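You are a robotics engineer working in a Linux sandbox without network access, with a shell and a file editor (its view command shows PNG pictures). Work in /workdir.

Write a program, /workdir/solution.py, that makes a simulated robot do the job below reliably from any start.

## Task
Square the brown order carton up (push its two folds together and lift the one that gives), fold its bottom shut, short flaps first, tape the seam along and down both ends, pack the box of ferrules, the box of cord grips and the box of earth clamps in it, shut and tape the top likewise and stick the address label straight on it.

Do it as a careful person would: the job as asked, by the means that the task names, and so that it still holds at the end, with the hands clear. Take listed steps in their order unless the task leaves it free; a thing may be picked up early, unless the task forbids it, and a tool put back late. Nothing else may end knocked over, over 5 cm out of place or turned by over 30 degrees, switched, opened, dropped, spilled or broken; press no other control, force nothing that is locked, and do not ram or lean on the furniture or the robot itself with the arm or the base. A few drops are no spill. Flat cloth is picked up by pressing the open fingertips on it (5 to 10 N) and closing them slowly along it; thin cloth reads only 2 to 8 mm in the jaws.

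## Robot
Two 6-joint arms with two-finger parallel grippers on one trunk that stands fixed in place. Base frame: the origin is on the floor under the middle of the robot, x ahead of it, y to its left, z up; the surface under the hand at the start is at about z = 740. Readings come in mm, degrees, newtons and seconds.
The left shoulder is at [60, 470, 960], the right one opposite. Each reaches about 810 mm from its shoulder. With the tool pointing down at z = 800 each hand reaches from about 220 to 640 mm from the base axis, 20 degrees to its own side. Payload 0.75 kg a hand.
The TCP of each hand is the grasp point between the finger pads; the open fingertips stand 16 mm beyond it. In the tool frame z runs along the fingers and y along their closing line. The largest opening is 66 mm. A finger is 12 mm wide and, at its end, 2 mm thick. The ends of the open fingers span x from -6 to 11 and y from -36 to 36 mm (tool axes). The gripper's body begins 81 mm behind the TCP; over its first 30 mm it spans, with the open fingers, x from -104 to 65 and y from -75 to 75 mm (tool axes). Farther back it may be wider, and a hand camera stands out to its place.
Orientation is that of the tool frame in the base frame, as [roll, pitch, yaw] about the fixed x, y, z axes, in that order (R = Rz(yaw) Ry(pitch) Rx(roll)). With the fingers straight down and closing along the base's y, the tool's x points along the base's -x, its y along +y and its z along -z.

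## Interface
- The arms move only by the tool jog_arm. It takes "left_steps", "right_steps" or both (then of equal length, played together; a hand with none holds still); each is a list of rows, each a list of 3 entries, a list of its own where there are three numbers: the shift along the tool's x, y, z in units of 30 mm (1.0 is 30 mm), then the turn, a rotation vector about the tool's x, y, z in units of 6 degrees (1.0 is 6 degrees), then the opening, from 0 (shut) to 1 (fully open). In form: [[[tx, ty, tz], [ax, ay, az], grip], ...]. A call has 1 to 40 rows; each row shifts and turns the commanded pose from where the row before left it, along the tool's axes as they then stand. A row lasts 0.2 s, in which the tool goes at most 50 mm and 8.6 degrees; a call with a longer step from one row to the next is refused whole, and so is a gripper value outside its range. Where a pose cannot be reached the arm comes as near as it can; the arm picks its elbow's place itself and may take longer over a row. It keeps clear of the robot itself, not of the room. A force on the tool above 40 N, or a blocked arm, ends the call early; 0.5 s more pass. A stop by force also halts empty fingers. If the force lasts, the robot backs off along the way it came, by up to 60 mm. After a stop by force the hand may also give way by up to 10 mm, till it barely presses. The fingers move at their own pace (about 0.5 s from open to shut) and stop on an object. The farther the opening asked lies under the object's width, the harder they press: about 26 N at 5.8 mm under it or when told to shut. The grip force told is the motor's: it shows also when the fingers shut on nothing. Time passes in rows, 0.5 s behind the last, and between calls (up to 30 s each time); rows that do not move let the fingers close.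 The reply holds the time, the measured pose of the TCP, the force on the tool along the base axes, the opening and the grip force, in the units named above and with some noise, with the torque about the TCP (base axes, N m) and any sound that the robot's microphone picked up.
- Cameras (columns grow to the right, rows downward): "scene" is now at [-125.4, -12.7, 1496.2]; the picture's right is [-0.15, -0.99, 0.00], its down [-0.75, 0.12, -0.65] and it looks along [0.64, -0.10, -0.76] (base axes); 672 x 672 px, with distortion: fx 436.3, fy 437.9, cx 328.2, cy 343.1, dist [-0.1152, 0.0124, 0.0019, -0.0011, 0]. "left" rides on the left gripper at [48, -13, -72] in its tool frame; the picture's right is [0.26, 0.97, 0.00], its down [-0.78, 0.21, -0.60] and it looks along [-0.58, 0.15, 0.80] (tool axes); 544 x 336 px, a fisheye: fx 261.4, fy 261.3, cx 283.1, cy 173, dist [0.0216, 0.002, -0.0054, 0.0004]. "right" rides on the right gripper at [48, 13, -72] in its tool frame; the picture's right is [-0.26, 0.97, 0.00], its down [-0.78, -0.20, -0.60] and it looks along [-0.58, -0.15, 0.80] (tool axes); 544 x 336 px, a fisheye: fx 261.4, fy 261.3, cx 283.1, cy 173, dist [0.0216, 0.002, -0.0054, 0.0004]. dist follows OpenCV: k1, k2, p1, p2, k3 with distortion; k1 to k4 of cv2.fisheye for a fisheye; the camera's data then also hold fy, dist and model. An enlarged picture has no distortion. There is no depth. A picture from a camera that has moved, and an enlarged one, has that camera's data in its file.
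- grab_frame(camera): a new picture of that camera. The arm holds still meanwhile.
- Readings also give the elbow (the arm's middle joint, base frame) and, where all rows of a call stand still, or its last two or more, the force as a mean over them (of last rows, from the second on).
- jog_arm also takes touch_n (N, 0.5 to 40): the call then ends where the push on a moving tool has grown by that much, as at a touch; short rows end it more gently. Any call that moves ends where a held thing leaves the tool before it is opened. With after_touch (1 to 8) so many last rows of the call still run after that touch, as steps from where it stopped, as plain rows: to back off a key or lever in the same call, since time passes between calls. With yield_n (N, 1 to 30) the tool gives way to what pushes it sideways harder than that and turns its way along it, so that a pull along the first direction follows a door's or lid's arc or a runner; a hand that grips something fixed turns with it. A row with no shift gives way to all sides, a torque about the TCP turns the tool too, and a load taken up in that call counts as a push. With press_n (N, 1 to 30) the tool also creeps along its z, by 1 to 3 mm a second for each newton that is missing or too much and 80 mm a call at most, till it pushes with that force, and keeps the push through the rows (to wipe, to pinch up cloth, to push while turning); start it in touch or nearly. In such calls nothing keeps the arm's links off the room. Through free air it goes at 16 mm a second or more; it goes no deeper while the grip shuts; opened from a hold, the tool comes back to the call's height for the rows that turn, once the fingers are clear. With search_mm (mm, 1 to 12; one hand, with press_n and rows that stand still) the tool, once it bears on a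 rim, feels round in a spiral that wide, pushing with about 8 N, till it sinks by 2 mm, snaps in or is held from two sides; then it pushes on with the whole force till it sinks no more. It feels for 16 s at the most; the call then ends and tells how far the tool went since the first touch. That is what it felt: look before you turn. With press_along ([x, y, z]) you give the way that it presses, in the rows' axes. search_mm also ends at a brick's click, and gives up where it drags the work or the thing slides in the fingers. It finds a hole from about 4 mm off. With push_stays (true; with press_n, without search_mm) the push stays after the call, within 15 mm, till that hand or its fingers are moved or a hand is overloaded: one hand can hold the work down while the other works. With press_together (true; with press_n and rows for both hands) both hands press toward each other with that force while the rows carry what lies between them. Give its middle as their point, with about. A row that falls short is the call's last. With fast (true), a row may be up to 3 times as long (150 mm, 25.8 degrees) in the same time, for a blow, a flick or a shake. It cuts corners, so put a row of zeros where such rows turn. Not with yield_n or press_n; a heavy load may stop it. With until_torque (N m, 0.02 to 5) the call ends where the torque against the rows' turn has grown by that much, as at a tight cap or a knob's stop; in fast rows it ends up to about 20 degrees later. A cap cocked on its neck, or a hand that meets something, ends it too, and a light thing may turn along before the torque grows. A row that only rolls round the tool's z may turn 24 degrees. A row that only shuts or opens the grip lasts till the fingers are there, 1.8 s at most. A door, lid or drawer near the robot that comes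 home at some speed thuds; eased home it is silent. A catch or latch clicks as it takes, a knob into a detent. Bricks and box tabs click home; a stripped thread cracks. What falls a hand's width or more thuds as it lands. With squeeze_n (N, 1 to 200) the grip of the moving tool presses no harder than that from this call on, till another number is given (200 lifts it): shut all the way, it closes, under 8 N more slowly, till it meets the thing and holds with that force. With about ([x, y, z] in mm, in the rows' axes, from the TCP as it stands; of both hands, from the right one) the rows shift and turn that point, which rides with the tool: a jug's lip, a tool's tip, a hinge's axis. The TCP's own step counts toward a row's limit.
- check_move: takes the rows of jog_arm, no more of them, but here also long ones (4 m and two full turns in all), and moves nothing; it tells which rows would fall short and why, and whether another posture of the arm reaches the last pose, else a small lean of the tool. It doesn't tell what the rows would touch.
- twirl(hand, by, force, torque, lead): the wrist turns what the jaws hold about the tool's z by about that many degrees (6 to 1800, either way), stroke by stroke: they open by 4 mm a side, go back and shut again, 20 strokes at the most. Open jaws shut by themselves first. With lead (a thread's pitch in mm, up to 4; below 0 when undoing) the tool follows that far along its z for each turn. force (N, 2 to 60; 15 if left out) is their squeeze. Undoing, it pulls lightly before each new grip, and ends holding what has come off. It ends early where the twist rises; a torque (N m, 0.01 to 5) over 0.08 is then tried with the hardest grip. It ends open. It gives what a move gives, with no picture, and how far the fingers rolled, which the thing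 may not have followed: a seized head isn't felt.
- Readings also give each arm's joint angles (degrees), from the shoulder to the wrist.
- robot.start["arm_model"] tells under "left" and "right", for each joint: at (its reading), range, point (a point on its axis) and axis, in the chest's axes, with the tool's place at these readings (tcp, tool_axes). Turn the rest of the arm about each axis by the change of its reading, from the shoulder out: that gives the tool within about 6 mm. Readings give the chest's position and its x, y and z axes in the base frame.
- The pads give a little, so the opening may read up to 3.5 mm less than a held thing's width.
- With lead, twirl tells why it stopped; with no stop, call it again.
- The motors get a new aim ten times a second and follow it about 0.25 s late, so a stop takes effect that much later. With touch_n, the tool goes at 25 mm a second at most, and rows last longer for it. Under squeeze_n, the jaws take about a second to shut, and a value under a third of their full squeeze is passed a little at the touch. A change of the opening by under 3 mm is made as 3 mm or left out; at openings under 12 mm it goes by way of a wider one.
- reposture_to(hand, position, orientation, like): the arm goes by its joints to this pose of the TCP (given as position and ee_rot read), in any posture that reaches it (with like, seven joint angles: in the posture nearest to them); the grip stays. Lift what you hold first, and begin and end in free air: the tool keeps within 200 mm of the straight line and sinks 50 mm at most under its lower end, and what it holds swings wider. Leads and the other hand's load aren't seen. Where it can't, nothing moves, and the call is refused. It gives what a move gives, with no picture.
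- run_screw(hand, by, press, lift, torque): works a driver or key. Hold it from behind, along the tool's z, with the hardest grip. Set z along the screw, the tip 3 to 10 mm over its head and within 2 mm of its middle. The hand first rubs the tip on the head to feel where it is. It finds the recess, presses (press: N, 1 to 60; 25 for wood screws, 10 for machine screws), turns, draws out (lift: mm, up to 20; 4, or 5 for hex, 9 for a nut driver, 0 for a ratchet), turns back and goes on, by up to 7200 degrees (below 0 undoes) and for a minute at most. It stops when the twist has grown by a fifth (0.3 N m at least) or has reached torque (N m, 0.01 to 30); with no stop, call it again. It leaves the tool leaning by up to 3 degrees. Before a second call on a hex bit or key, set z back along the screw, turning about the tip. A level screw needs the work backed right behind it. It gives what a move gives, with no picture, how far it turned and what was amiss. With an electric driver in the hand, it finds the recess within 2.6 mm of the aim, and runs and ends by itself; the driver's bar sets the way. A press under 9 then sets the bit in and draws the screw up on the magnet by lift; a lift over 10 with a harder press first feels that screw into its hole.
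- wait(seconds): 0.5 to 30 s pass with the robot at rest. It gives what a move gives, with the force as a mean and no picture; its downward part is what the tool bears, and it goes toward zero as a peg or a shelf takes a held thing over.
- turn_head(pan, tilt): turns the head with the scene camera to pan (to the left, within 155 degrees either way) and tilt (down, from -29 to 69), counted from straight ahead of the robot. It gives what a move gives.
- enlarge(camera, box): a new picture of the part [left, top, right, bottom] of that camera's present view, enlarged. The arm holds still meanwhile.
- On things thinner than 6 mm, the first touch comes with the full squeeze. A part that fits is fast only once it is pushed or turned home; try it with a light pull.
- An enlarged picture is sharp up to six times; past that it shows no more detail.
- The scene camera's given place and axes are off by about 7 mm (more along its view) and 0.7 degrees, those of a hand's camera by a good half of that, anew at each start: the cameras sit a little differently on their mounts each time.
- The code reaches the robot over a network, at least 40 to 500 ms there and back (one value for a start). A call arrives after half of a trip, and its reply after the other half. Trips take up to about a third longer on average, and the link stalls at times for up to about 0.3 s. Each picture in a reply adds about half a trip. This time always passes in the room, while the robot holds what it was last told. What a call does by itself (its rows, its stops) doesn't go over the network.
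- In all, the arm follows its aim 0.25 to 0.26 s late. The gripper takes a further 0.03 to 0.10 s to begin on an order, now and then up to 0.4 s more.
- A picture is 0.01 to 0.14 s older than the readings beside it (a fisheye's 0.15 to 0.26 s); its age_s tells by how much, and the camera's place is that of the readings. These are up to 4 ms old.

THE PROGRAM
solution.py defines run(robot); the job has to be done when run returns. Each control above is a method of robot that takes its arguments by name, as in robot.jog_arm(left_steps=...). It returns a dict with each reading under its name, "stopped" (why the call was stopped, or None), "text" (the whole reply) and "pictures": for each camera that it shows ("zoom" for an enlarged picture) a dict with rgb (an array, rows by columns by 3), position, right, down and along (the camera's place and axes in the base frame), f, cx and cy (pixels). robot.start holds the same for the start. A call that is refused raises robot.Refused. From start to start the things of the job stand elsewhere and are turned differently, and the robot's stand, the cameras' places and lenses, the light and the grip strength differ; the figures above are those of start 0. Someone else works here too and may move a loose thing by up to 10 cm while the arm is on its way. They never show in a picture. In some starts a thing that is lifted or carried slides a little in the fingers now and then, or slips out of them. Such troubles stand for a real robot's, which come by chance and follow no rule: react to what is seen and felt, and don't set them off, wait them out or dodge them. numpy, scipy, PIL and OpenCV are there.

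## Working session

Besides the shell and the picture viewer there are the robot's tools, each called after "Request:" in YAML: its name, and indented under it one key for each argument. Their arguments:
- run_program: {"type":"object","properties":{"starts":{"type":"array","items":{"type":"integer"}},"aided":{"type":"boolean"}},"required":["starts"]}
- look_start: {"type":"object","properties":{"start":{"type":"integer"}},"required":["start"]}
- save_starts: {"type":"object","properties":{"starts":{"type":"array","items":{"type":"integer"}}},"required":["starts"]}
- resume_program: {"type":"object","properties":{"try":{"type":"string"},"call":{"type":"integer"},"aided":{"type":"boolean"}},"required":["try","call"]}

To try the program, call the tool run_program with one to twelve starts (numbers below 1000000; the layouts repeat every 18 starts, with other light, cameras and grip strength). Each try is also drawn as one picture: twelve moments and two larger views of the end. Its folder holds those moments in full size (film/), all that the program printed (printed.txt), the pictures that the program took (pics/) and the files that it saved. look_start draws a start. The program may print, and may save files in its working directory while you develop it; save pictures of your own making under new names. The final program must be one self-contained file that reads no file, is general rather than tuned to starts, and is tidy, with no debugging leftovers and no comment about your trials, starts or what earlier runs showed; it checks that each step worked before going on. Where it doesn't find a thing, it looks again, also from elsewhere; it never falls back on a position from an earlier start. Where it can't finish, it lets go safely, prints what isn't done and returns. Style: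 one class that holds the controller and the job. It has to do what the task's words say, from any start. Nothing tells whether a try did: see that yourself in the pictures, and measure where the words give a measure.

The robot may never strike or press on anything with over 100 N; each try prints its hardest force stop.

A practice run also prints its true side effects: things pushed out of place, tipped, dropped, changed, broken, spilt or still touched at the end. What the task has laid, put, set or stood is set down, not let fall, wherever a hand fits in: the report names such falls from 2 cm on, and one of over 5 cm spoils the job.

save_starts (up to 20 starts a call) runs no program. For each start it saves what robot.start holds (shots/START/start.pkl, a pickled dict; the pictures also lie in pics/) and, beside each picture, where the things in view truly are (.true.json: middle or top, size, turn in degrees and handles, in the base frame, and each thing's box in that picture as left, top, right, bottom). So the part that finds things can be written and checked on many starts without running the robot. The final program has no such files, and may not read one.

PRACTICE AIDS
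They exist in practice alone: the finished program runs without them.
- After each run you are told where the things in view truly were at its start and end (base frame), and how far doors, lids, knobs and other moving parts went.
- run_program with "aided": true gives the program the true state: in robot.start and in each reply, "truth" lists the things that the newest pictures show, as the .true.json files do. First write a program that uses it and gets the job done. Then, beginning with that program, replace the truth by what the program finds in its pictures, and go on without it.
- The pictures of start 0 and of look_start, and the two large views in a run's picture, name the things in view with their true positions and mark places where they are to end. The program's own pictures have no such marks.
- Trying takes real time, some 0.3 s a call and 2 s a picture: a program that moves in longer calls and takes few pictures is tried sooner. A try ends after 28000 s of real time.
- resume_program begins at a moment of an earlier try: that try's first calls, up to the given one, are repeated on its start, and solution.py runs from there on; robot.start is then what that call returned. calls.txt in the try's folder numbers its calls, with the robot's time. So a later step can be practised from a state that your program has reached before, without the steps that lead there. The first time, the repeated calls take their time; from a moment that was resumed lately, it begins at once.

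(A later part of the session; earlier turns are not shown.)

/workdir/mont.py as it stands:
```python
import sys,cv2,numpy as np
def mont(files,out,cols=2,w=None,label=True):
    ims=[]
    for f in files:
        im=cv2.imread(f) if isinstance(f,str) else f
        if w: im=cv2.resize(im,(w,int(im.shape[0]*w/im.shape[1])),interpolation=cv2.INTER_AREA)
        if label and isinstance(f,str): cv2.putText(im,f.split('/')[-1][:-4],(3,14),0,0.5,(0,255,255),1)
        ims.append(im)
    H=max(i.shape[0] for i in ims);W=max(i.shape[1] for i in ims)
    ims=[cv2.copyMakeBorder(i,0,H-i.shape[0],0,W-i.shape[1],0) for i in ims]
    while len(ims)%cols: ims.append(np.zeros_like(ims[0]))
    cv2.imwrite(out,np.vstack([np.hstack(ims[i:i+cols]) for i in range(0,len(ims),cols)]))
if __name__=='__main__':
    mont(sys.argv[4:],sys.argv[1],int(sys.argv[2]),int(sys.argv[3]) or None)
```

```bash
cd /workdir && cut -c1-190 runs/091_start3/printed.txt | head -150
```

```text
resumed 417.8_299_464_307.pkl 417.8_299_464_307 stage 4
   #175 legs [ 381.8 -137. ] yaw 8.4 ang 89 [90 44 92 50] q0.42 f0.69 | err [-4.2  0.3] -0.6 z866 tilt 90 th 88.9 bB45 fB45 lB91 rB87
   #179 legs [ 381.8 -137. ] yaw 8.4 ang 89 [90 44 92 50] q0.41 f0.68 | err [-4.2  0.3] -0.6 z866 tilt 90 th 88.9 bB45 fB45 lB91 rB87
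   #189 legs [ 361.1 -151.9] yaw -9.8 ang 88 [90 44 92 50] q0.43 f0.69 | err [-3.2  0.7] -0.8 z866 tilt 90 th 87.2 bB44 fB45 lB91 rB88
   #200 hold [-46.  -20.  -16.5] 40.8 w 21.9 0.7385568801131384 true tip [-40.6 -20.7 -13.4] lean 39.7 roller err [ 0.4 -1.7  5.7]
   #201 legs [ 361.1 -151.9] yaw -9.8 ang 88 [90 44 92 50] q0.43 f0.69 | err [-3.2  0.7] -0.8 z866 tilt 90 th 87.2 bB44 fB45 lB91 rB88
   #205 legs [ 361.1 -145.4] yaw -9.8 ang 87 [90 90 90 90] q0.41 f0.64 | err [-4.2  1.2] -0.8 z866 tilt 90 th 87.2 bB90 fB89 lB91 rB90
       err [-4.2  1.2] -0.8 z866 tilt w 21.9 true tip [-37.9 -22.  -14.3] lean 40.3 roller err [4.  1.4 7.8]
   #211 roll (122, -54, 93, 0, 0) miss [-1.   2.1  4.2] drift [0. 0. 0.] dq [ 0.1 -0.4 -0.   0.3  0.2 -0.1] 
       err [-4.2  1.2] -0.8 z866 tilt w 21.9 true tip [-39.  -21.1 -15.5] lean 40.1 roller err [ 4.8 -2.6  6.2]
   #213 roll (115, 4, 93, -4, 0) miss [-26.9  12.1   4.5] drift [0. 0. 0.] dq [ 1.2 -0.1  0.1  0.7  1.5  4.3] 
       err [-4.2  1.2] -0.8 z866 tilt w 21.9 true tip [-40.7 -21.2 -14.7] lean 40.2 roller err [ 5.2 -0.1  5.2]
   #215 roll (100, 18, 86, 0, 0) miss [1.9 0.3 4.4] drift [0. 0. 0.] dq [-0.2 -0.1 -0.6  0.3  0.3 -0.2] 
       err [-4.2  1.2] -0.8 z866 tilt w 21.9 true tip [-39.2 -21.5 -15.1] lean 40.4 roller err [3.6 0.2 6.7]
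   #217 roll (100, 12, 86, 0, 6) miss [-1.8 -4.8 -5.4] drift [0. 0. 0.] dq [-0.1  0.1  0.4 -0.4  0.4 -0.5] 
       err [-4.2  1.2] -0.8 z866 tilt w 21.9 true tip [-40.2 -20.1 -15.7] lean 39.8 roller err [ 2.  -3.3  6. ]
   #219 roll (100, 12, 86, 0, 6) miss [-0.6 -1.  -1.1] drift [ 0.   0.  -5.4] dq [-0.1  0.1  0.   0.1  0.3 -0.3] rip
   ! #220 heard: rip, rip
       err [-4.2  1.2] -0.8 z866 tilt w 21.9 true tip [-39.3 -21.  -15.3] lean 39.9 roller err [ 1.9 -1.8  6.9]
   #221 roll (16, 12, 84, -1, 6) miss [-5.4 -1.2 -0.5] drift [ 0.   0.  -6.5] dq [-0.2  0.  -0.   0.3  0.9  0.5] rip, rip
       err [-4.2  2.2] -0.8 z866 tilt w 21.9 true tip [-39.7 -21.3 -15.7] lean 40.2 roller err [ 2.7 -1.3  6.7]
   #223 roll (24, 65, 80, 0, 0) miss [ 0.2 -0.6  4.8] drift [ 0.   0.  -6.5] dq [-0.4 -0.2 -0.5  0.4  0.6 -0.2] 
       err [-4.2  2.2] -0.8 z866 tilt w 21.9 true tip [-42.3 -18.6 -15.2] lean 40.2 roller err [-4.   0.8  0.3]
   #232 roll (42, 20, 24, 0, 0) miss [-0.3 -3.7 -0. ] drift [0. 0. 0.] dq [ 0.2 -0.3  0.1  1.  -0.3 -1.1] 
   ! #233 heard: rip, rip, rip, rip, rip
       err [-4.2  2.2] -0.8 z866 tilt w 21.9 true tip [-43.7 -19.4 -15.3] lean 40.1 roller err [-2.8  0.1 -0.6]
   #234 roll (-119, -12, 17, 0, 0) miss [ 5.3 -8.9  2.9] drift [0. 0. 0.] dq [-0.2 -0.5  0.8  0.5 -0.6 -0.9] rip, rip, rip, rip, rip
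       err [-4.2  2.2] -0.8 z866 tilt w 21.9 true tip [-43.  -19.2 -14.9] lean 39.7 roller err [-5.1 -0.8 -3. ]
   #236 roll (-115.5, -12, 17, 4.6, 0) miss [  7.6 -11.3   5.2] drift [0. 0. 0.] dq [-0.1 -0.5  1.2  0.2 -1.1 -1. ] rip
       err [-4.2  2.2] -0.8 z866 tilt w 22.5 true tip [-42.9 -19.1 -15.2] lean 38.6 roller err [-10.   -3.1 -10.7]
   #238 roll (-115.5, -12, 17, 4.6, 0) miss [ 3.4 -8.6  5.8] drift [ 9.2 -1.6  0. ] dq [ 0.6 -0.5  1.2  0.1 -1.1 -1.1] 
       err [-4.2  2.2] -0.8 z866 tilt w 22.8 true tip [-42.9 -18.8 -14.9] lean 38.0 roller err [-12.9  -4.1 -15.2]
   #240 roll (-115.5, -12, 17, 4.6, 0) miss [ 1.5 -6.7  5.6] drift [14.  -2.4  0. ] dq [ 0.8 -0.6  1.1  0.1 -1.  -0.9] rip
       err [-4.4  2.2] -0.8 z866 tilt w 23.4 true tip [-42.5 -18.9 -15.5] lean 38.3 roller err [-16.4  -3.1 -18.1]
   #242 roll (-115.5, -50, 20, 4.6, 1) miss [ 4.5 -7.8  5.1] drift [14.8 -2.5  0. ] dq [ 0.2 -0.6  1.1  0.2 -0.6 -1.4] rip
       err [-4.4  2.2] -0.8 z866 tilt w 23.4 true tip [-43.6 -20.2 -15.3] lean 39.1 roller err [-15.8   0.1 -17.6]
   #244 roll (-150, 40, 22, 0, 0) miss [ 3.4 -6.6 -0.1] drift [14.8 -2.5  0. ] dq [-0.1 -0.4  0.6  0.2 -0.6  0.1] 
   #249 hold [-49. -20. -16.] 41.1 w 22.2 0.7597795013280537 true tip [-41.7 -20.1 -12.6] lean 39.8 roller err [-9.   3.1  8.5]
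   #259 legs [ 361.1 -146.5] yaw -10.1 ang 88 [90 90 90 90] q0.38 f0.71 | err [-4.4  1.1] -1.1 z866 tilt 90 th 87.3 bB90 fB90 lB91 rB90
   tape {'far end': False, 'far half': True, 'near half': True}
   #260 legs [ 361.1 -146.1] yaw -9.9 ang 88 [90 90 90 90] q0.36 f0.70 | err [-4.4  1.5] -0.9 z866 tilt 90 th 87.3 bB90 fB90 lB91 rB90
   #273 hold [-45.5 -20.  -19. ] 39.3 w 21.9 0.7291943839703273 true tip [-40.5 -20.6 -16. ] lean 38.5 roller err [ 0.9 -0.6  5.3]
   #274 legs [ 361.1 -146.1] yaw -9.9 ang 88 [90 90 90 90] q0.35 f0.69 | err [-4.4  1.5] -0.9 z866 tilt 90 th 87.3 bB90 fB90 lB91 rB90
   #277 legs [ 361.1 -146.5] yaw -10.1 ang 88 [90 90 90 90] q0.26 f0.60 | err [-4.4  1.1] -1.1 z866 tilt 90 th 87.3 bB90 fB90 lB91 rB90
       err [-4.4  1.1] -1.1 z866 tilt w 21.9 true tip [-39.1 -20.5 -17.5] lean 38.5 roller err [ 1.4 -1.5  6.5]
   #283 roll (122, -54, 93, 0, 0) miss [ 0.3 -1.3  1.2] drift [0. 0. 0.] dq [-0.1 -0.  -0.3 -0.1  0.3  0.1] 
       err [-4.4  1.1] -1.1 z866 tilt w 22.8 true tip [-39.9 -21.8 -17.1] lean 38.6 roller err [20.  -3.3  1.5]
   #285 roll (115, 4, 93, -4.6, 0) miss [-18.5   6.5   0.4] drift [0. 0. 0.] dq [0.4 0.1 0.4 0.6 0.8 3.2] rip
       err [-4.4  1.1] -1.1 z866 tilt w 21.9 true tip [-40.3 -21.2 -17.9] lean 40.1 roller err [6.6 3.1 4.6]
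   #287 roll (100, 18, 86, 0, 0) miss [0.9 0.4 2.1] drift [0. 0. 0.] dq [-0.1  0.1 -0.4  0.1  0.2  0. ] 
       err [-4.4  1.1] -1.1 z866 tilt w 21.9 true tip [-40.3 -20.5 -16.8] lean 39.4 roller err [6.5 2.1 4.6]
   #289 roll (100, 12, 86, 0, 6) miss [-0.6 -0.8 -5.7] drift [0. 0. 0.] dq [-0.1  0.5  0.3  0.1 -0.2  0.1] 
       err [-4.4  1.1] -1.1 z866 tilt w 21.9 true tip [-40.4 -20.3 -17.7] lean 39.2 roller err [ 5.1 -0.1  4.7]
   #291 roll (100, 12, 86, 0, 6) miss [-0.8 -0.  -0. ] drift [ 0.   0.  -5.7] dq [-0.1  0.1 -0.1  0.1  0.2  0.3] 
   ! #292 heard: rip, rip
       err [-4.4  1.1] -1.1 z866 tilt w 21.9 true tip [-39.9 -21.2 -17.8] lean 39.2 roller err [4.2 0.9 5.4]
   #293 roll (16, 12, 84, -1, 6) miss [-4.8 -1.8 -0.2] drift [ 0.   0.  -5.7] dq [-0.4 -0.1  0.1  0.3  0.7  0.7] rip, rip
       err [-4.4  1.1] -1.1 z866 tilt w 21.9 true tip [-41.4 -22.3 -17.7] lean 39.1 roller err [4.9 0.9 4.5]
   #295 roll (24, 65, 80, 0, 0) miss [ 1.6 -2.4  2.1] drift [ 0.   0.  -5.7] dq [-0.5  0.2 -0.8  0.   0.8 -0. ] 
   #299 hold [-48.5 -20.  -19. ] 42.2 w 22.2 0.703280020981998 true tip [-42.5 -21.2 -14.7] lean 41.4 roller err [ 7.8 -0.9  6. ]
   #310 legs [ 361.1 -146.1] yaw -9.9 ang 88 [90 90 90 90] q0.37 f0.71 | err [-4.4  1.5] -0.9 z866 tilt 90 th 87.3 bB90 fB90 lB91 rB92
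   tape {'far end': True, 'far half': True, 'near half': True}
== taping its bottom done: call 311 t=709
   #312 legs [ 361.1 -146.1] yaw -9.9 ang 88 [90 90 90 90] q0.36 f0.70 | err [-4.4  1.5] -0.9 z866 tilt 90 th 87.3 bB90 fB90 lB91 rB92
   #316 legs [ 361.1 -146.1] yaw -9.9 ang 88 [90 90 90 90] q0.30 f0.64 | err [-4.4  1.5] -0.9 z866 tilt 90 th 87.3 bB90 fB90 lB91 rB92
   #330 side [ 368.6 -150.9] yaw -4.2 ang 95 [0 0 0 0] q0.14 f0.49 | err [-6.4 -4.9] nan z844 tilt 93 th 87.3 bB90 fB90 rB90
   #330 legs [ 363.4 -156.1] yaw -2.6 ang 89 [90 90 90 90] q0.00 f0.27 | err [ 60.4 -78.8] 87.4 z844 tilt 93 th 87.3 bB90 fB90 rB90
   #331 side [ 368.9 -149.4] yaw -1.9 ang 92 [0 0 0 0] q0.28 f0.65 | err [-6.1 -3.4] nan z844 tilt 93 th 87.3 bB90 fB90 rB90
   #331 legs [ 364.1 -157.8] yaw -2.9 ang 94 [90 90 90 90] q0.03 f0.35 | err [ 61.1 -80.5] 87.1 z844 tilt 93 th 87.3 bB90 fB90 rB90
   #335 side [ 369.6 -145.9] yaw -0.4 ang 89 [0 0 0 0] q0.20 f0.58 | err [-5.4  0.1] nan z844 tilt 93 th 87.3 bB90 fB90 lB90 rB90
   #347 upright [ 330.4 -149.5] yaw -0.9 ang 94 [0 0 0 0] q0.41 f0.81 | err [-2.7  1.5] 0.1 z797 tilt 90 th 87.3 bB90
== turning it over done: call 348 t=801
   #349 upright [ 330.4 -149.5] yaw -0.9 ang 94 [0 0 0 0] q0.41 f0.80 | err [-2.7  1.5] 0.1 z797 tilt 90 th 87.3 bB90
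   #350 upright [ 330.8 -149.5] yaw -0.9 ang 94 [0 0 0 0] q0.41 f0.81 | err [-2.3  1.5] 0.1 z797 tilt 90 th 87.3 bB90
   #354 upright [ 330.4 -149.5] yaw -0.9 ang 94 [0 0 0 0] q0.42 f0.77 | err [-2.7  1.5] 0.1 z797 tilt 90 th 87.3 bB90 fB90 lB90 rB90
   #365 upright [333.  -40.6] yaw -0.6 ang 94 [0 0 0 0] q0.44 f0.85 | err [-2.6  3.3] -1.6 z797 tilt 90 th 87.3 
   #366 ferrules q0.93 [296.1 116.9] (array([-2.9,  1.9]), 0)
   #368 ferrules q0.81 [295.6 116.9] (array([-3.4,  1.9]), 0)
   #374 put_in:1460 L [361.  -62.2 983.1] m[-2.2  0.7 -1.9] w49 F[-6 12 -5]
   #375 put_in:1461 L [364.2 -63.3 984.9] m[ 1.  -0.4 -0.1] w49 F[ 0 -1  0]
   #376 put_in:1468 L [365.4 -66.4 926.7] m[ 2.2 -0.5  1.7] w49 F[-5  8 -2]
   #377 put_in:1468 L [368.6 -69.7 868.4] m[ 1.6  0.3 -1.6] w49 F[-6 12 -3]
   #378 put_in:1468 L [369.4 -70.9 838.7] m[ 0.6 -0.9  0.7] w49 F[ 0 -2  2]
   #379 put_in:1468 L [372.5 -70.8 806.9] m[ 1.8 -0.7 -1.1] w49 F[  8 -12  -4]
   #380 put_in:1468 L [370.8 -73.  787.6] m[ 0.1 -3.   2.6] w49 F[ 0 -2  3]
   #381 put_in:1468 L [371.7 -74.7 786.6] m[-1.  -4.7  3.6] w49 F[-8  8  5]
   #382 put_in:1472 L [371.2 -75.3 786.2] m[-1.5 -5.3  3.2] w57 F[-5  5  4]
   #383 put_in:1476 L [364.7 -63.5 989.3] m[ 1.5 -0.6  4.3] w57 F[ 5 -8  0]
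   in left 48.9 (array([ 45.1, -11.9,  28. ]), -91.0, 0)
== packing the ferrules done: call 386 t=884
   #387 upright [333.  -40.8] yaw 0.1 ang 94 [0 0 0 0] q0.46 f0.84 | err [5.  1.3] -0.9 z797 tilt 90 th None 
   #388 cord grips q0.94 [388.6 115.9] (array([-2.4,  0.9]), 0)
   #390 cord grips q0.91 [388.1 115.9] (array([-2.9,  0.9]), 0)
   #395 put_in:1460 L [313.8 -54.6 979.9] m[-2.5  0.7 -5.1] w54 F[-5  9 -3]
   #396 put_in:1461 L [316.7 -55.4 985.3] m[ 0.4 -0.1  0.3] w54 F[-7 10 -5]
   #397 put_in:1468 L [318.6 -60.2 927.9] m[ 2.3 -1.8  2.9] w54 F[-6 10 -4]
   #398 put_in:1468 L [316.3 -68.5 870.4] m[2.2 1.3 0.4] w54 F[-7 12 -2]
   #399 put_in:1468 L [314.8 -72.4 840.6] m[ 1.6 -2.6  2.6] w54 F[ 1 -2  2]
   #400 put_in:1468 L [314.7 -71.7 809. ] m[ 2.6 -1.9  1. ] w54 F[  7 -12  -3]
   #401 put_in:1468 L [314.6 -72.8 786.8] m[ 2.5 -3.   1.8] w54 F[ 1 -2  3]
   #402 put_in:1468 L [346.8 -73.1 785.2] m[-2.2 -3.4  2.2] w53 F[-8 10  2]
   #403 put_in:1472 L [347.9 -73.2 785.9] m[-1.1 -3.5  2.9] w62 F[-5  6  2]
   #404 put_in:1476 L [317.7 -56.  985.5] m[ 1.5 -0.7  0.5] w62 F[ 0 -1 -5]
   in left 53.7 (array([ 17. , -18.3,  28. ]), -89.0, 5)
== packing the cord grips done: call 407 t=930
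   #408 upright [333.8 -40.8] yaw 0.0 ang 93 [0 0 0 0] q0.42 f0.76 | err [3.5 1.3] -1.0 z797 tilt 90 th None 
   #409 earth clamps q0.90 [480.6 114.9] (array([-2.4, -0.1]), 0)
   #411 earth clamps q0.78 [480.6 114.9] (array([-2.4, -0.1]), 0)
   #419 put_in:1460 L [300.2 -66.5 979.8] m[-2.3  1.3 -5.2] w48 F[-8 12 -6]
   #420 put_in:1461 L [303.8 -66.4 983.3] m[ 1.3  1.4 -1.7] w48 F[-8 11 -6]
   #421 put_in:1461 L [303.7 -68.2 986.5] m[ 1.1 -0.4  1.5] w48 F[-8 11 -6]
   #422 put_in:1461 L [302.7 -66.9 982.4] m[ 0.1  0.9 -2.6] w48 F[ 2 -4  2]
   #423 put_in:1468 L [303.8 -70.6 925.9] m[1.3 0.2 0.9] w48 F[-8 12 -4]
   #424 put_in:1468 L [300.2 -69.5 869.6] m[ 1.6  0.2 -0.4] w48 F[-9 14 -3]
   #425 put_in:1468 L [298.3 -71.5 838.3] m[ 1.6 -1.7  0.3] w48 F[ 1 -2  1]
   #426 put_in:1468 L [295.1 -71.  806.5] m[ 0.4 -1.2 -1.5] w48 F[  8 -13  -5]
   #427 put_in:1468 L [297.7 -76.8 797.9] m[ 3.  -7.  12.9] w48 F[ 1  0 14]
   #428 put_in:1468 L [297.6 -76.7 797.8] m[ 5.9 -7.  14.8] w48 F[ 5 -6  8]
   #429 put_in:1472 L [294.9 -78.2 798.8] m[ 3.2 -8.4 15.8] w54 F[ 1 -2  7]
   #430 put_in:1476 L [303.6 -68.8 989. ] m[ 1.  -1.1  4. ] w55 F[  6 -10   0]
   in left 47.7 (array([-37.8,  -8.2,  27. ]), -91.0, 0)
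== packing the earth clamps done: call 433 t=981
   #434 upright [337.2 -42.3] yaw -0.1 ang 92 [0 0 0 0] q0.42 f0.76 | err [2.7 1.8] -1.1 z797 tilt 90 th None 
   #438 upright [336.5 -42.1] yaw 0.0 ang 93 [0 0 0 0] q0.43 f0.78 | err [-4.1  1.8] -1.0 z797 tilt 90 th 87.3 bB90 fB90
   #452 upright [ 364.2 -150.9] yaw -11.9 ang 95 [0 0 0 0] q0.31 f0.64 | err [-2.2  0.4] -0.9 z797 tilt 90 th 87.3 bB90
   #453 upright [ 364.6 -150.9] yaw -11.9 ang 94 [2 0 0 0] q0.32 f0.63 | err [-1.9  0.4] -0.9 z797 tilt 90 th 87.3 bB90
   #455 upright [ 362.6 -150.5] yaw -12.0 ang 92 [2 0 0 0] q0.36 f0.65 | err [-3.9  0.8] -1.0 z797 tilt 90 th 87.3 bB90 fB90 lB90
   #459 upright [ 363.4 -150.5] yaw -12.0 ang 93 [45  0  0  0] q0.44 f0.72 | err [-3.1  0.8] -1.0 z797 tilt 90 th 87.3 bB90 lT56
   #460 crease:1080 R [ 322.6 -137.9  938.3] m[ 0.1 -1.1 -0.8] w66 F[-3 -6  0]
   #461 upright [ 363.  -150.6] yaw -12.1 ang 94 [45  0  0  0] q0.43 f0.70 | err [-3.5  0.7] -1.1 z797 tilt 90 th 87.3 bB90 fB90 lB90 lT56
   #462 crease:1081 R [ 279.  -127.   821.9] m[0.9 0.4 2.9] w66 F[1 2 6]
   #463 crease:1082 R [ 269.  -128.1  820.6] m[ 1.2 -2.9 -0.9] w20 F[ 4  5 -1]
   #464 crease:1083 R [ 320.7 -138.   937. ] m[-1.5 -1.2 -2.1] w66 F[-2 -3 -2]
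   #466 upright [ 360.2 -154.2] yaw -12.4 ang 93 [87  0  0  0] q0.41 f0.69 | err [-2.   0.9] -0.4 z797 tilt 90 th 87.3 bB90 lT82
   #468 upright [ 360.2 -154.2] yaw -12.6 ang 93 [87  0  0  0] q0.39 f0.67 | err [-2.   0.9] -0.6 z797 tilt 90 th 87.3 bB90 fB90 lB90 lT82 rB90
   #473 upright [ 359.5 -154.2] yaw -12.6 ang 93 [87  0 56  0] q0.50 f0.72 | err [-2.8  0.9] -0.6 z797 tilt 90 th 87.3 bB90 lT82 rT55
   #474 crease:1080 R [ 403.2 -157.2  939.9] m[0.9 1.5 0.8] w66 F[1 0 3]
   #475 upright [ 359.5 -154.8] yaw -12.6 ang 94 [87  0 56  0] q0.41 f0.67 | err [-2.8  0.4] -0.6 z797 tilt 90 th 87.3 bB90 fB90 lB90 lT82 rB90 rT55
   #476 crease:1080 R [ 402.5 -159.   937.8] m[ 0.1 -0.3 -1.3] w66 F[8 8 0]
   #477 crease:1081 R [ 447.5 -170.7  823.1] m[ 1.2 -1.6  4. ] w66 F[1 2 6]
   #478 crease:1082 R [ 451.7 -169.9  819.8] m[-4.9  1.5 -1.7] w22 F[-9 -5  1]
   #479 crease:1083 R [ 401.4 -162.5  937.4] m[-0.9 -3.3 -1.7] w66 F[ 9  7 -1]
   #481 upright [ 362.1 -151.4] yaw -13.4 ang 94 [87  0 80  0] q0.49 f0.72 | err [-1.9  0.5] -0.4 z797 tilt 90 th 87.3 bB90 lT82 rT79
   #482 crease:1080 R [ 404.1 -155.4  938.8] m[-0.8  1.1 -0.2] w66 F[-7 -6 -1]
   #483 upright [ 362.1 -151.9] yaw -13.7 ang 94 [87  0 80  0] q0.44 f0.68 | err [-1.9  0. ] -0.7 z797 tilt 90 th 87.3 bB90 fB90 lB90 lT82 rB90 rT79
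   #484 crease:1081 R [ 449.4 -168.5  821. ] m[ 0.7 -0.7  2. ] w66 F[2 2 5]
   #485 crease:1082 R [ 457.  -169.9  819.3] m[-3.5  0.8 -2.4] w22 F[-10  -5  -2]
   #486 crease:1083 R [ 406.2 -158.3  938.8] m[ 1.3 -1.2 -0.3] w66 F[ 9  7 -1]
   #488 upright [ 368.6 -150.9] yaw -14.8 ang 94 [87  0 85  0] q0.49 f0.73 | err [-2.2 -0.2] -0.8 z797 tilt 90 th 87.3 bB90 lT82 rT84
   #489 crease:1080 R [ 409.5 -155.1  939.9] m[-1.8  1.8  0.9] w66 F[-8 -6 -1]
```

View /workdir/runs/091_start3/film.png

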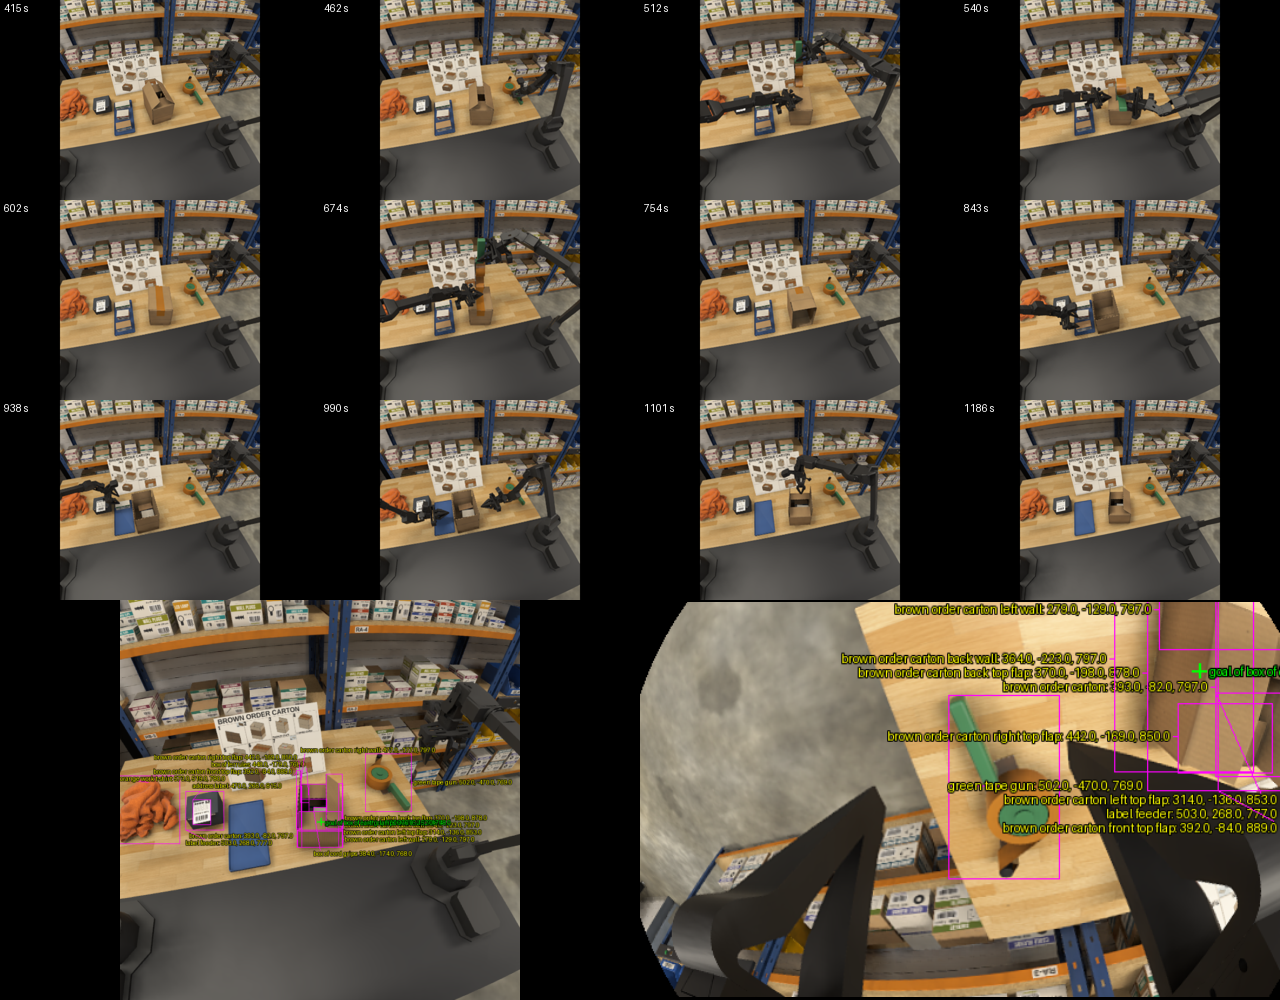

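```bash
cd /workdir && python3 mont.py /tmp/m.png 3 520 runs/091_start3/fit0259.jpg runs/091_start3/fit0310.jpg runs/091_start3/fit0335.jpg runs/091_start3/fit0347.jpg runs/091_start3/fit0434.jpg runs/091_start3/fit0504.jpg; ls runs/091_start3/pics | wc -l
```

```text
158
```

View /tmp/m.png

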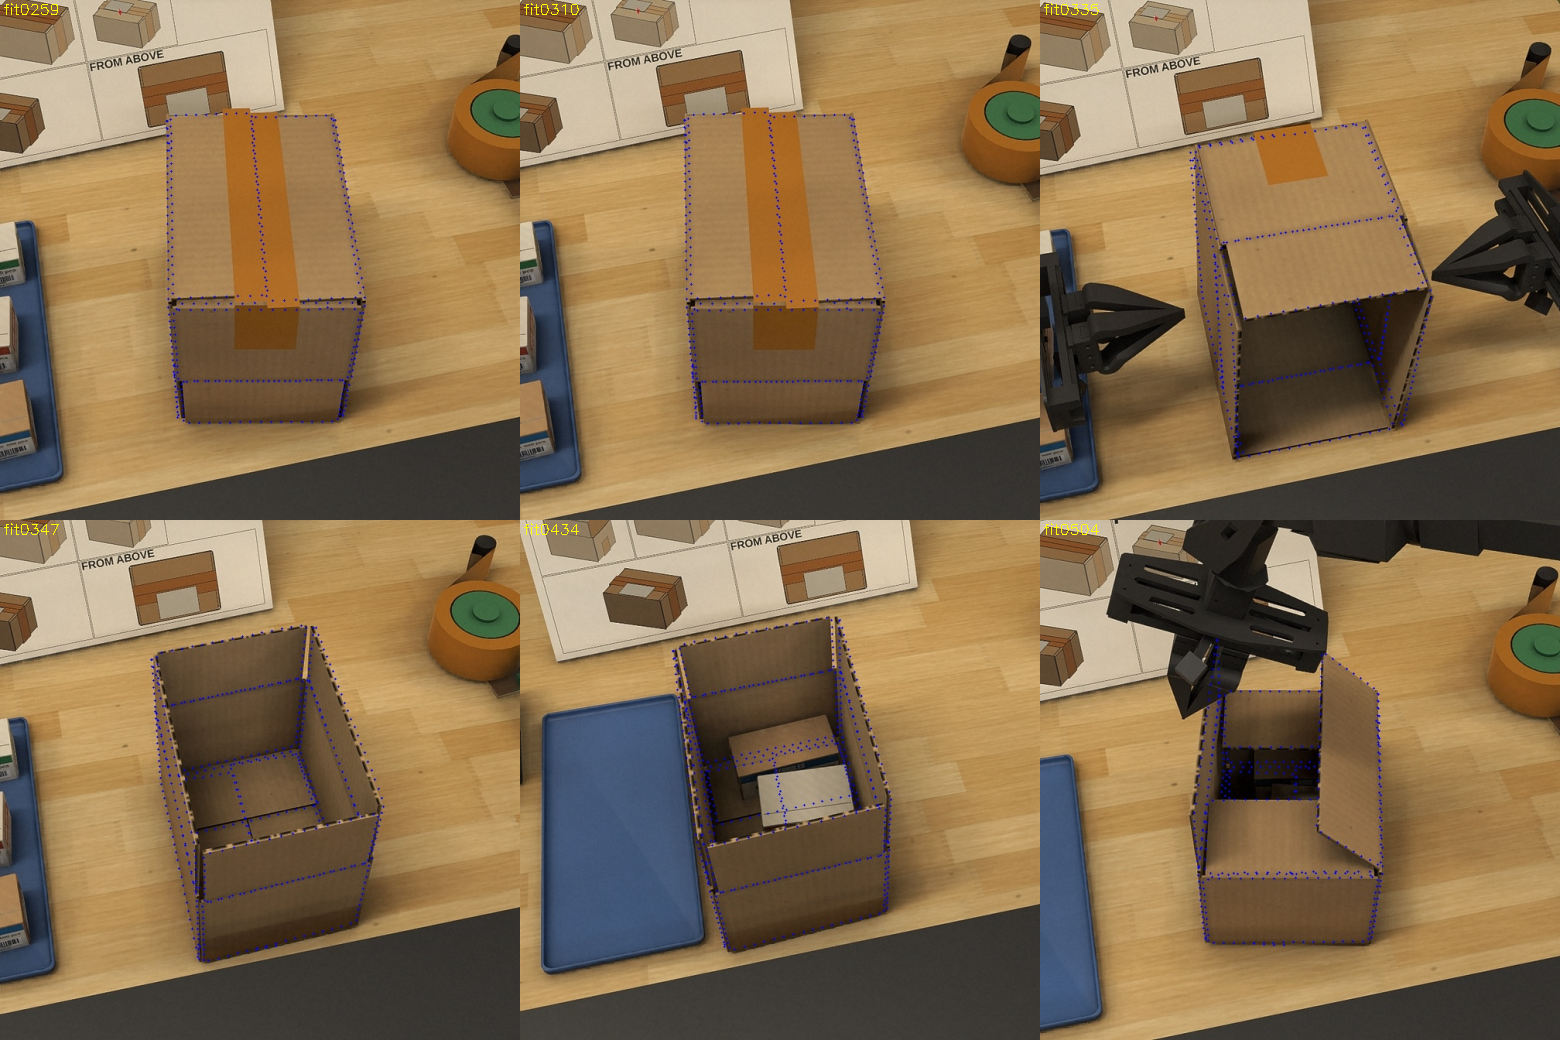

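```bash
cd /workdir && ls runs/091_start3/pics | sed -n '60,100p' | tr '\n' ' '; python3 - <<'E'
import cv2,glob
a=cv2.imread('runs/091_start3/fit0347.jpg'); print(a.shape)
b=cv2.imread('runs/091_start3/fit0452.jpg')
h,w=a.shape[:2]
import numpy as np
cv2.imwrite('/tmp/m.png',np.hstack([cv2.resize(a[h//2:,w//5:w*4//5],None,fx=2,fy=2),cv2.resize(b[h//2:,w//5:w*4//5],None,fx=2,fy=2)]))
E
```

```text
327_zoom.png 333_zoom.json 333_zoom.png 335_zoom.json 335_zoom.png 337_zoom.json 337_zoom.png 339_zoom.json 339_zoom.png 341_zoom.json 341_zoom.png 343_zoom.json 343_zoom.png 345_zoom.json 345_zoom.png 350_zoom.json 350_zoom.png 361_zoom.json 361_zoom.png 363_zoom.json 363_zoom.png 368_zoom.json 368_zoom.png 383_zoom.json 383_zoom.png 384_zoom.json 384_zoom.png 388_zoom.json 388_zoom.png 401_zoom.json 401_zoom.png 403_zoom.json 403_zoom.png 404_zoom.json 404_zoom.png 408_zoom.json 408_zoom.png 419_zoom.json 419_zoom.png 420_zoom.json 420_zoom.png (672, 672, 3)
```

View /tmp/m.png

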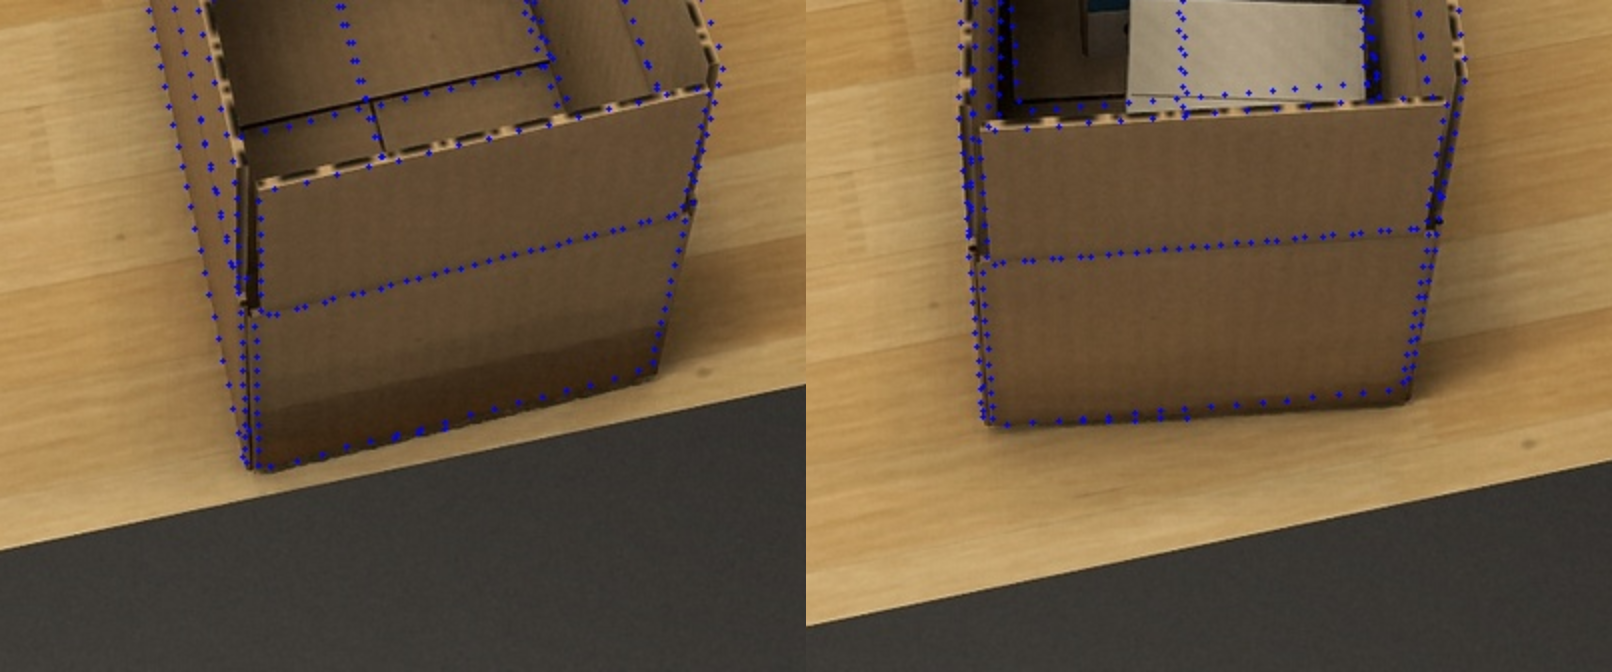

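```bash
cd /workdir && grep -n "roll\|upright\|side\|tape" runs/087_start3/printed.txt | cut -c1-170 | head -40; ls runs/087_start3/*.jpg | tr '\n' ' '; grep -n "roll\|tape" runs/088_start3/printed.txt | cut -c1-170 | head -30
```

```text
5:   #197 hold [-49.5 -20.  -18.5] 40.4 w 21.9 true tip [-40.9 -20.7 -14.9] lean 39.5 roller err [-1.9  1.6  8.5]
8:       err [-4.2  0.8] -0.6 z866 tilt 90 th 88.5 bB90 fB89 lB92 rB9 w 21.9 true tip [-38.4 -21.2 -15.3] lean 39.4 roller err [ 1.9  0.9 11.2] F [13.4, 4.1, -1.6]
9:   #208 roll (122, -52, 93, 0, 0) miss [-0.7  0.3 -1.1] drift [0. 0. 0.] dq [-0.   0.4 -0.3  0.1  0.3  0.2] 
10:       err [-4.2  1.8] -0.6 z866 tilt 90 th 88.5 bB90 fB89 lB92 rB9 w 22.5 true tip [-39.5 -22.4 -15.6] lean 39.7 roller err [14.6 -0.3  7.4] F [14.1, 1.6, -3.9]
11:   #210 roll (115.5, -52, 93, -4.3, 0) miss [-10.   -0.6  -2.2] drift [0. 0. 0.] dq [-0.2  0.2  0.4  0.4  0.8  1.3] 
12:       err [-4.2  1.8] -0.6 z866 tilt 90 th 88.5 bB90 fB89 lB92 rB9 w 23.1 true tip [-41.2 -21.1 -16.6] lean 38.3 roller err [20.  -8.3  5.1] F [15.9, 2.1, -3.3]
13:   #212 roll (115.5, -52, 93, -4.3, 0) miss [-7.7 -1.2 -0.7] drift [-7.6  2.9  0. ] dq [-0.4  0.4 -0.2  0.3  1.1  1.5] rip
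14:       err [-4.2  1.8] -0.6 z866 tilt 90 th 88.5 bB90 fB89 lB92 rB9 w 23.7 true tip [-41.3 -20.2 -17.4] lean 38.2 roller err [ 27.4 -11.3   4.1] F [15.9, 2.3, -2.4]
15:   #214 roll (115.5, -52, 93, -4.3, 0) miss [-6.9 -1.7 -0.7] drift [-14.7   5.8   0. ] dq [-0.4  0.4 -0.2  0.2  1.   1.5] 
16:       err [-4.2  1.8] -0.6 z866 tilt 90 th 88.5 bB90 fB89 lB92 rB9 w 24.0 true tip [-41.4 -21.7 -16.8] lean 38.2 roller err [30.  -9.8  3.9] F [4.1, -1.4, -8.1]
17:   #216 roll (115.5, -16, 93, -4.3, 0) miss [-7.1 -1.2 -1.1] drift [-16.    8.8   0. ] dq [-0.2  0.3 -0.1  0.   0.8  1.5] rip
19:       err [-4.3  2.8] -0.6 z866 tilt 90 th 88.6 bB90 fB89 fT3 lB92 w 21.9 true tip [-42.3 -20.7 -17.4] lean 40.2 roller err [ 4.7 -0.5  7.2] F [8.1, 4.7, 3.0]
20:   #218 roll (92, 12, 82, 0, 6) miss [-4.4 -3.  -9.1] drift [-16.    8.8   0. ] dq [-0.   0.5  0.6 -0.   0.4 -0.3] rip, rip
21:       err [-4.3  2.8] -0.6 z866 tilt 90 th 88.6 bB90 fB89 fT3 lB92 w 21.9 true tip [-42.7 -21.2 -17. ] lean 39.9 roller err [ 4.5 -0.3  6.9] F [8.7, 3.7, 5.1]
22:   #220 roll (90, 12, 82, 0, 7) miss [-2.7 -3.1 -8.9] drift [-16.    8.8   0. ] dq [-0.1  0.3  0.9  0.  -0.1 -0.3] 
23:       err [-4.3  2.8] -0.6 z866 tilt 90 th 88.6 bB90 fB90 fT3 lB92 w 21.9 true tip [-41.7 -21.5 -16.5] lean 40.1 roller err [3.2 1.6 7.8] F [-0.3, -1.1, 7.5]
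24:   #222 roll (90, 12, 82, 0, 7) miss [-2.8 -1.7 -3.5] drift [-15.6  11.2  -8. ] dq [-0.4  0.1  0.5  0.5  0.2  0.1] 
25:       err [-4.3  2.8] -0.6 z866 tilt 90 th 88.6 bB90 fB90 fT3 lB92 w 21.9 true tip [-42.6 -20.1 -17. ] lean 39.3 roller err [ 3.8 -3.5  7.2] F [1.0, -1.8, 11.0]
26:   #224 roll (90, 12, 82, 0, 7) miss [-1.9 -1.3  0.4] drift [-15.3  12.7 -11.5] dq [-0.6 -0.1  0.1  0.6  0.4  0.3] 
28:       err [-3.3  2.8] -0.6 z866 tilt 90 th 88.6 bB91 fB90 lB93 rB9 w 21.9 true tip [-42.4 -20.7 -16.8] lean 39.4 roller err [ 2.2 -1.7  7.5] F [5.5, 2.8, 8.5]
29:   #226 roll (16, 12, 78, -1, 7) miss [-1.3 -2.7 -0. ] drift [-15.2  13.8 -11.1] dq [-0.3 -0.2  0.1 -0.2  0.2  0.7] rip, rip
30:       err [-3.3  3.8] -0.6 z866 tilt 90 th 88.6 bB91 fB90 lB93 rB9 w 21.9 true tip [-42.9 -21.  -17.6] lean 39.6 roller err [ 2.9 -2.7  7.2] F [-5.6, -3.5, -9.6]
31:   #228 roll (24, 65, 78, 0, 0) miss [ 2.   1.4 -2.8] drift [-15.2  13.8 -11.1] dq [-0.1  0.6 -0.2  0.2 -0.1 -0.4] 
32:       err [-3.3  2.8] -0.6 z866 tilt 90 th 88.6 bB90 fB90 lB93 rB9 w 21.9 true tip [-46.3 -19.3 -17.3] lean 25.8 roller err [-19.5 -42.7   5.3] F [-0.6, 0.0, 0.5]
33:   #235 roll (40, 20, 24, 0, 0) miss [-1.8  2.1 -0.1] drift [0. 0. 0.] dq [ 0.4  0.2 -0.2  0.2 -0.  -0.3] 
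34:       err [-3.3  3.8] -0.6 z866 tilt 90 th 88.6 bB90 fB90 lB93 rB9 w 21.9 true tip [-46.4 -18.5 -17.2] lean 26.0 roller err [-17.8 -42.3   7.2] F [-0.1, 2.2, 2.9]
35:   #237 roll (40, 12, 24, 0, 5) miss [-4.5 -0.3 -7. ] drift [0. 0. 0.] dq [ 0.5  0.2  0.4  0.3 -0.   0.8] 
36:       err [-3.3  3.8] -0.6 z866 tilt 90 th 88.6 bB90 fB90 lB93 rB9 w 21.9 true tip [-46.3 -18.  -17. ] lean 25.3 roller err [-18.1 -44.8   9.2] F [-0.2, 1.4, 5.0]
37:   #239 roll (40, 12, 24, 0, 5) miss [-2.2 -0.4 -2.3] drift [ 0.1  0.7 -7. ] dq [ 0.4 -0.   0.4  0.2  0.1 -0.5] 
38:       err [-3.3  2.8] -0.6 z866 tilt 90 th 88.6 bB90 fB90 lB93 rB9 w 21.9 true tip [-47.5 -19.6 -17.2] lean 23.9 roller err [-23.2 -48.5   2.4] F [-0.4, 0.1, -1.8]
39:   #241 roll (-119, -12, 17, 0, 0) miss [ 2.3 -0.4  2.5] drift [ 0.2  1.2 -9.3] dq [-0.2 -0.   0.2 -0.4 -0.2 -0.1] 
40:       err [-3.3  2.8] -0.6 z866 tilt 90 th 88.6 bB90 fB90 lB93 rB9 w 21.9 true tip [-47.  -18.7 -17.1] lean 24.0 roller err [-25.2 -46.9   1.7] F [-1.8, 6.1, -8.1]
41:   #243 roll (-115.5, -12, 17, 5.3, 0) miss [ 14.3 -12.1   9.5] drift [ 0.2  1.2 -9.3] dq [-1.2 -0.1  0.7 -0.  -1.1 -2.3] 
42:       err [-3.3  2.8] -0.6 z866 tilt 90 th 88.6 bB90 fB90 lB93 rB9 w 21.9 true tip [-47.1 -19.2 -16.8] lean 22.7 roller err [-26.8 -50.5   1. ] F [-3.3, -1.0, -6.1]
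43:   #245 roll (-115.5, -12, 17, 5.3, 0) miss [ 9.7 -7.9  8.9] drift [ 9.2  6.5 -9.3] dq [-0.6 -0.2  0.9 -0.4 -0.8 -2. ] 
44:       err [-3.3  2.8] -0.6 z866 tilt 90 th 88.6 bB90 fB90 lB93 rB9 w 21.9 true tip [-46.7 -19.3 -16.9] lean 19.7 roller err [-31.7 -58.2   1.4] F [-9.2, 7.1, -6.1]
45:   #247 roll (-115.5, -12, 17, 5.3, 0) miss [ 5.8 -3.7  9.3] drift [17.8  9.4 -9.3] dq [-0.1 -0.1  0.6 -0.6 -0.8 -1.8] 
46:       err [-2.3 14.8] -0.6 z866 tilt 90 th 88.6 bB90 fB90 fT-7 lB9 w 22.5 true tip [-47.8 -18.5 -16.9] lean 13.2 roller err [-36.6 -78.3  19.9] F [-5.3, 4.1, 4.3]
47:   #249 roll (-115.5, -50, 20, 5.3, 1) miss [ 8.8  1.  26.9] drift [16.  10.2 -9.3] dq [ 0.4 -0.1  0.4 -1.5 -1.2 -6.8] 
48:       err [-2.3 10.8] -0.6 z866 tilt 90 th 88.6 bB90 fB90 fT-4 lB9 w 22.2 true tip [-48.5 -20.1 -16.8] lean 14.9 roller err [-40.2 -72.1   4.1] F [-0.3, 1.5, -8.2]
runs/087_start3/fit0175.jpg runs/087_start3/fit0177.jpg runs/087_start3/fit0185.jpg runs/087_start3/fit0197.jpg runs/087_start3/fit0198.jpg runs/087_start3/fit0202.jpg runs/087_start3/fit0255.jpg runs/087_start3/fit0258.jpg runs/087_start3/fit0259.jpg runs/087_start3/fit0291.jpg runs/087_start3/fit0300.jpg runs/087_start3/fit0302.jpg runs/087_start3/fit0312.jpg runs/087_start3/fit0314.jpg runs/087_start3/fit0326.jpg runs/087_start3/fit0328.jpg runs/087_start3/fit0329.jpg runs/087_start3/fit0331.jpg runs/087_start3/fit0340.jpg runs/087_start3/fit0359.jpg 5:   #196 hold [-45.  -20.  -17.5] 40.4 w 21.9 0.4898835874733563 true tip [-40.9 -20.4 -13.5] lean 39.1 roller err [ 1.9 -2.2  4.4]
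8:       err [-3.9  1. ] -0.4 z866 tilt w 21.9 true tip [-41.  -20.6 -17. ] lean 39.6 roller err [ 0.3 -3.3  4.4]
9:   #206 roll (88, 20, 80, 0, 0) miss [0.6 0.  2.9] drift [0. 0. 0.] dq [-0.  -0.1 -0.3 -0.1  0.1  0.4] 
10:       err [-3.9  1. ] -0.4 z866 tilt w 21.9 true tip [-40.6 -20.8 -15.9] lean 39.4 roller err [ 0.9 -2.   4.8]
11:   #208 roll (88, 12, 80, 0, 6) miss [-5.8 -4.7 -8. ] drift [0. 0. 0.] dq [-0.1  0.   1.  -0.2  0.3  0.3] 
12:       err [-3.9  1. ] -0.4 z866 tilt w 21.9 true tip [-40.4 -20.7 -15.6] lean 38.2 roller err [ 0.2 -4.6  5.3]
13:   #210 roll (88, 12, 80, 0, 6) miss [-3.3 -0.9 -0.7] drift [ 0.  0. -8.] dq [-0.1  0.1 -0.1 -0.1  0.4  0.8] rip
14:       err [-3.9  2. ] -0.4 z866 tilt w 21.9 true tip [-38.8 -21.7 -15.5] lean 38.4 roller err [ 0.8 -3.3  6.8]
15:   #212 roll (122, -52, 93, 0, 0) miss [-1.5  0.1  3. ] drift [ 0.   0.  -8.7] dq [-0.2 -0.3  0.   0.3  0.4 -0. ] snap
17:       err [-3.9  2. ] -0.4 z866 tilt w 23.1 true tip [-40.9 -22.2 -16.3] lean 38.4 roller err [21.5 -7.9  0.8]
18:   #214 roll (110, -12, 93, -4.3, 0) miss [-10.4  -1.3   0.7] drift [ 0.   0.  -8.7] dq [-0.1 -0.2  0.3  0.   1.   1.6] rip, rip
19:       err [-4.  2.] -0.4 z866 tilt 9 w 23.1 true tip [-41.8 -21.8 -16.9] lean 41.2 roller err [21.2  1.1  3.8]
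20:   #216 roll (92, 12, 82, 0, 7) miss [  5.5 -16.7 -17.2] drift [ 0.   0.  -8.7] dq [-1.   0.9  1.1 -1.   0.2 -2. ] 
21:       err [-3.9  2. ] -0.4 z866 tilt w 25.2 true tip [-44.3 -19.9 -18.1] lean 35.7 roller err [ 37.1 -22.3   9.5]
22:   #218 roll (16, 12, 78, -1, 7) miss [-2.9 -4.4 -3.1] drift [ 0.   0.  -8.7] dq [ 0.  -0.3  0.6 -0.4  0.4 -0.2] rip
23:       err [-3.9  2. ] -0.4 z866 tilt w 21.9 true tip [-45.  -21.6 -18.3] lean 36.4 roller err [ -2.9 -13.7   2. ]
24:   #220 roll (24, 65, 78, 0, 0) miss [ 0.1 -0.2  1.8] drift [ 0.   0.  -8.7] dq [ 0.1 -0.2 -0.1 -0.4 -0.1  0.5] snap
25:       err [-3.9  2. ] -0.4 z866 tilt w 21.9 true tip [-46.5 -18.4 -18.5] lean 37.0 roller err [ -3.6 -11.3  -3.2]
26:   #229 roll (42, 20, 24, 0, 0) miss [ 0.6 -1.1  0.4] drift [0. 0. 0.] dq [ 0.1  0.1  0.   0.  -0.4  0. ] 
28:       err [-3.9  2. ] -0.4 z866 tilt w 21.9 true tip [-46.7 -18.7 -18.3] lean 37.5 roller err [ -1.6 -10.2  -1.4]
29:   #231 roll (-119, -12, 17, 0, 0) miss [ 3.  -2.2  2.7] drift [0. 0. 0.] dq [-0.2 -0.2  0.4 -0.2 -0.2 -0.4] rip, rip, rip, rip
30:       err [-3.9  2. ] -0.4 z866 tilt w 21.9 true tip [-47.2 -19.5 -18. ] lean 37.5 roller err [-1.8 -9.7 -2.8]
31:   #233 roll (-115.5, -12, 17, 5.3, 0) miss [ 4.5 -5.9  5.2] drift [0. 0. 0.] dq [ 0.  -0.2  0.5  0.  -0.9 -0.8] rip
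32:       err [-3.9  2. ] -0.4 z866 tilt w 22.5 true tip [-46.6 -19.2 -17.8] lean 37.2 roller err [ -6.2  -9.3 -10.6]
33:   #235 roll (-115.5, -12, 17, 5.3, 0) miss [ 4.  -3.   6.1] drift [ 5.4 -0.9  0. ] dq [ 0.2  0.1  0.7 -0.7 -0.8 -1. ] 
34:       err [-3.9  2. ] -0.4 z866 tilt w 22.8 true tip [-47.1 -19.1 -17.7] lean 36.5 roller err [ -7.9 -10.7 -13.9]
35:   #237 roll (-115.5, -12, 17, 5.3, 0) miss [ 1.6 -1.1  7. ] drift [ 9.7 -1.6  0. ] dq [ 0.5 -0.1  0.7 -0.7 -0.7 -1. ] 
36:       err [-4.  2.] -0.4 z866 tilt 9 w 23.1 true tip [-46.3 -19.3 -17.8] lean 36.6 roller err [-12.5  -9.4 -18.4]
37:   #239 roll (-115.5, -50, 20, 5.3, 1) miss [ 3.8 -3.7  5.8] drift [11.4 -1.9  0. ] dq [ 0.2 -0.3  0.8 -0.3 -0.4 -1.5] rip
38:       err [-4.  2.] -0.4 z866 tilt 9 w 23.1 true tip [-46.7 -20.7 -18.5] lean 37.0 roller err [-12.6  -8.5 -17. ]
```

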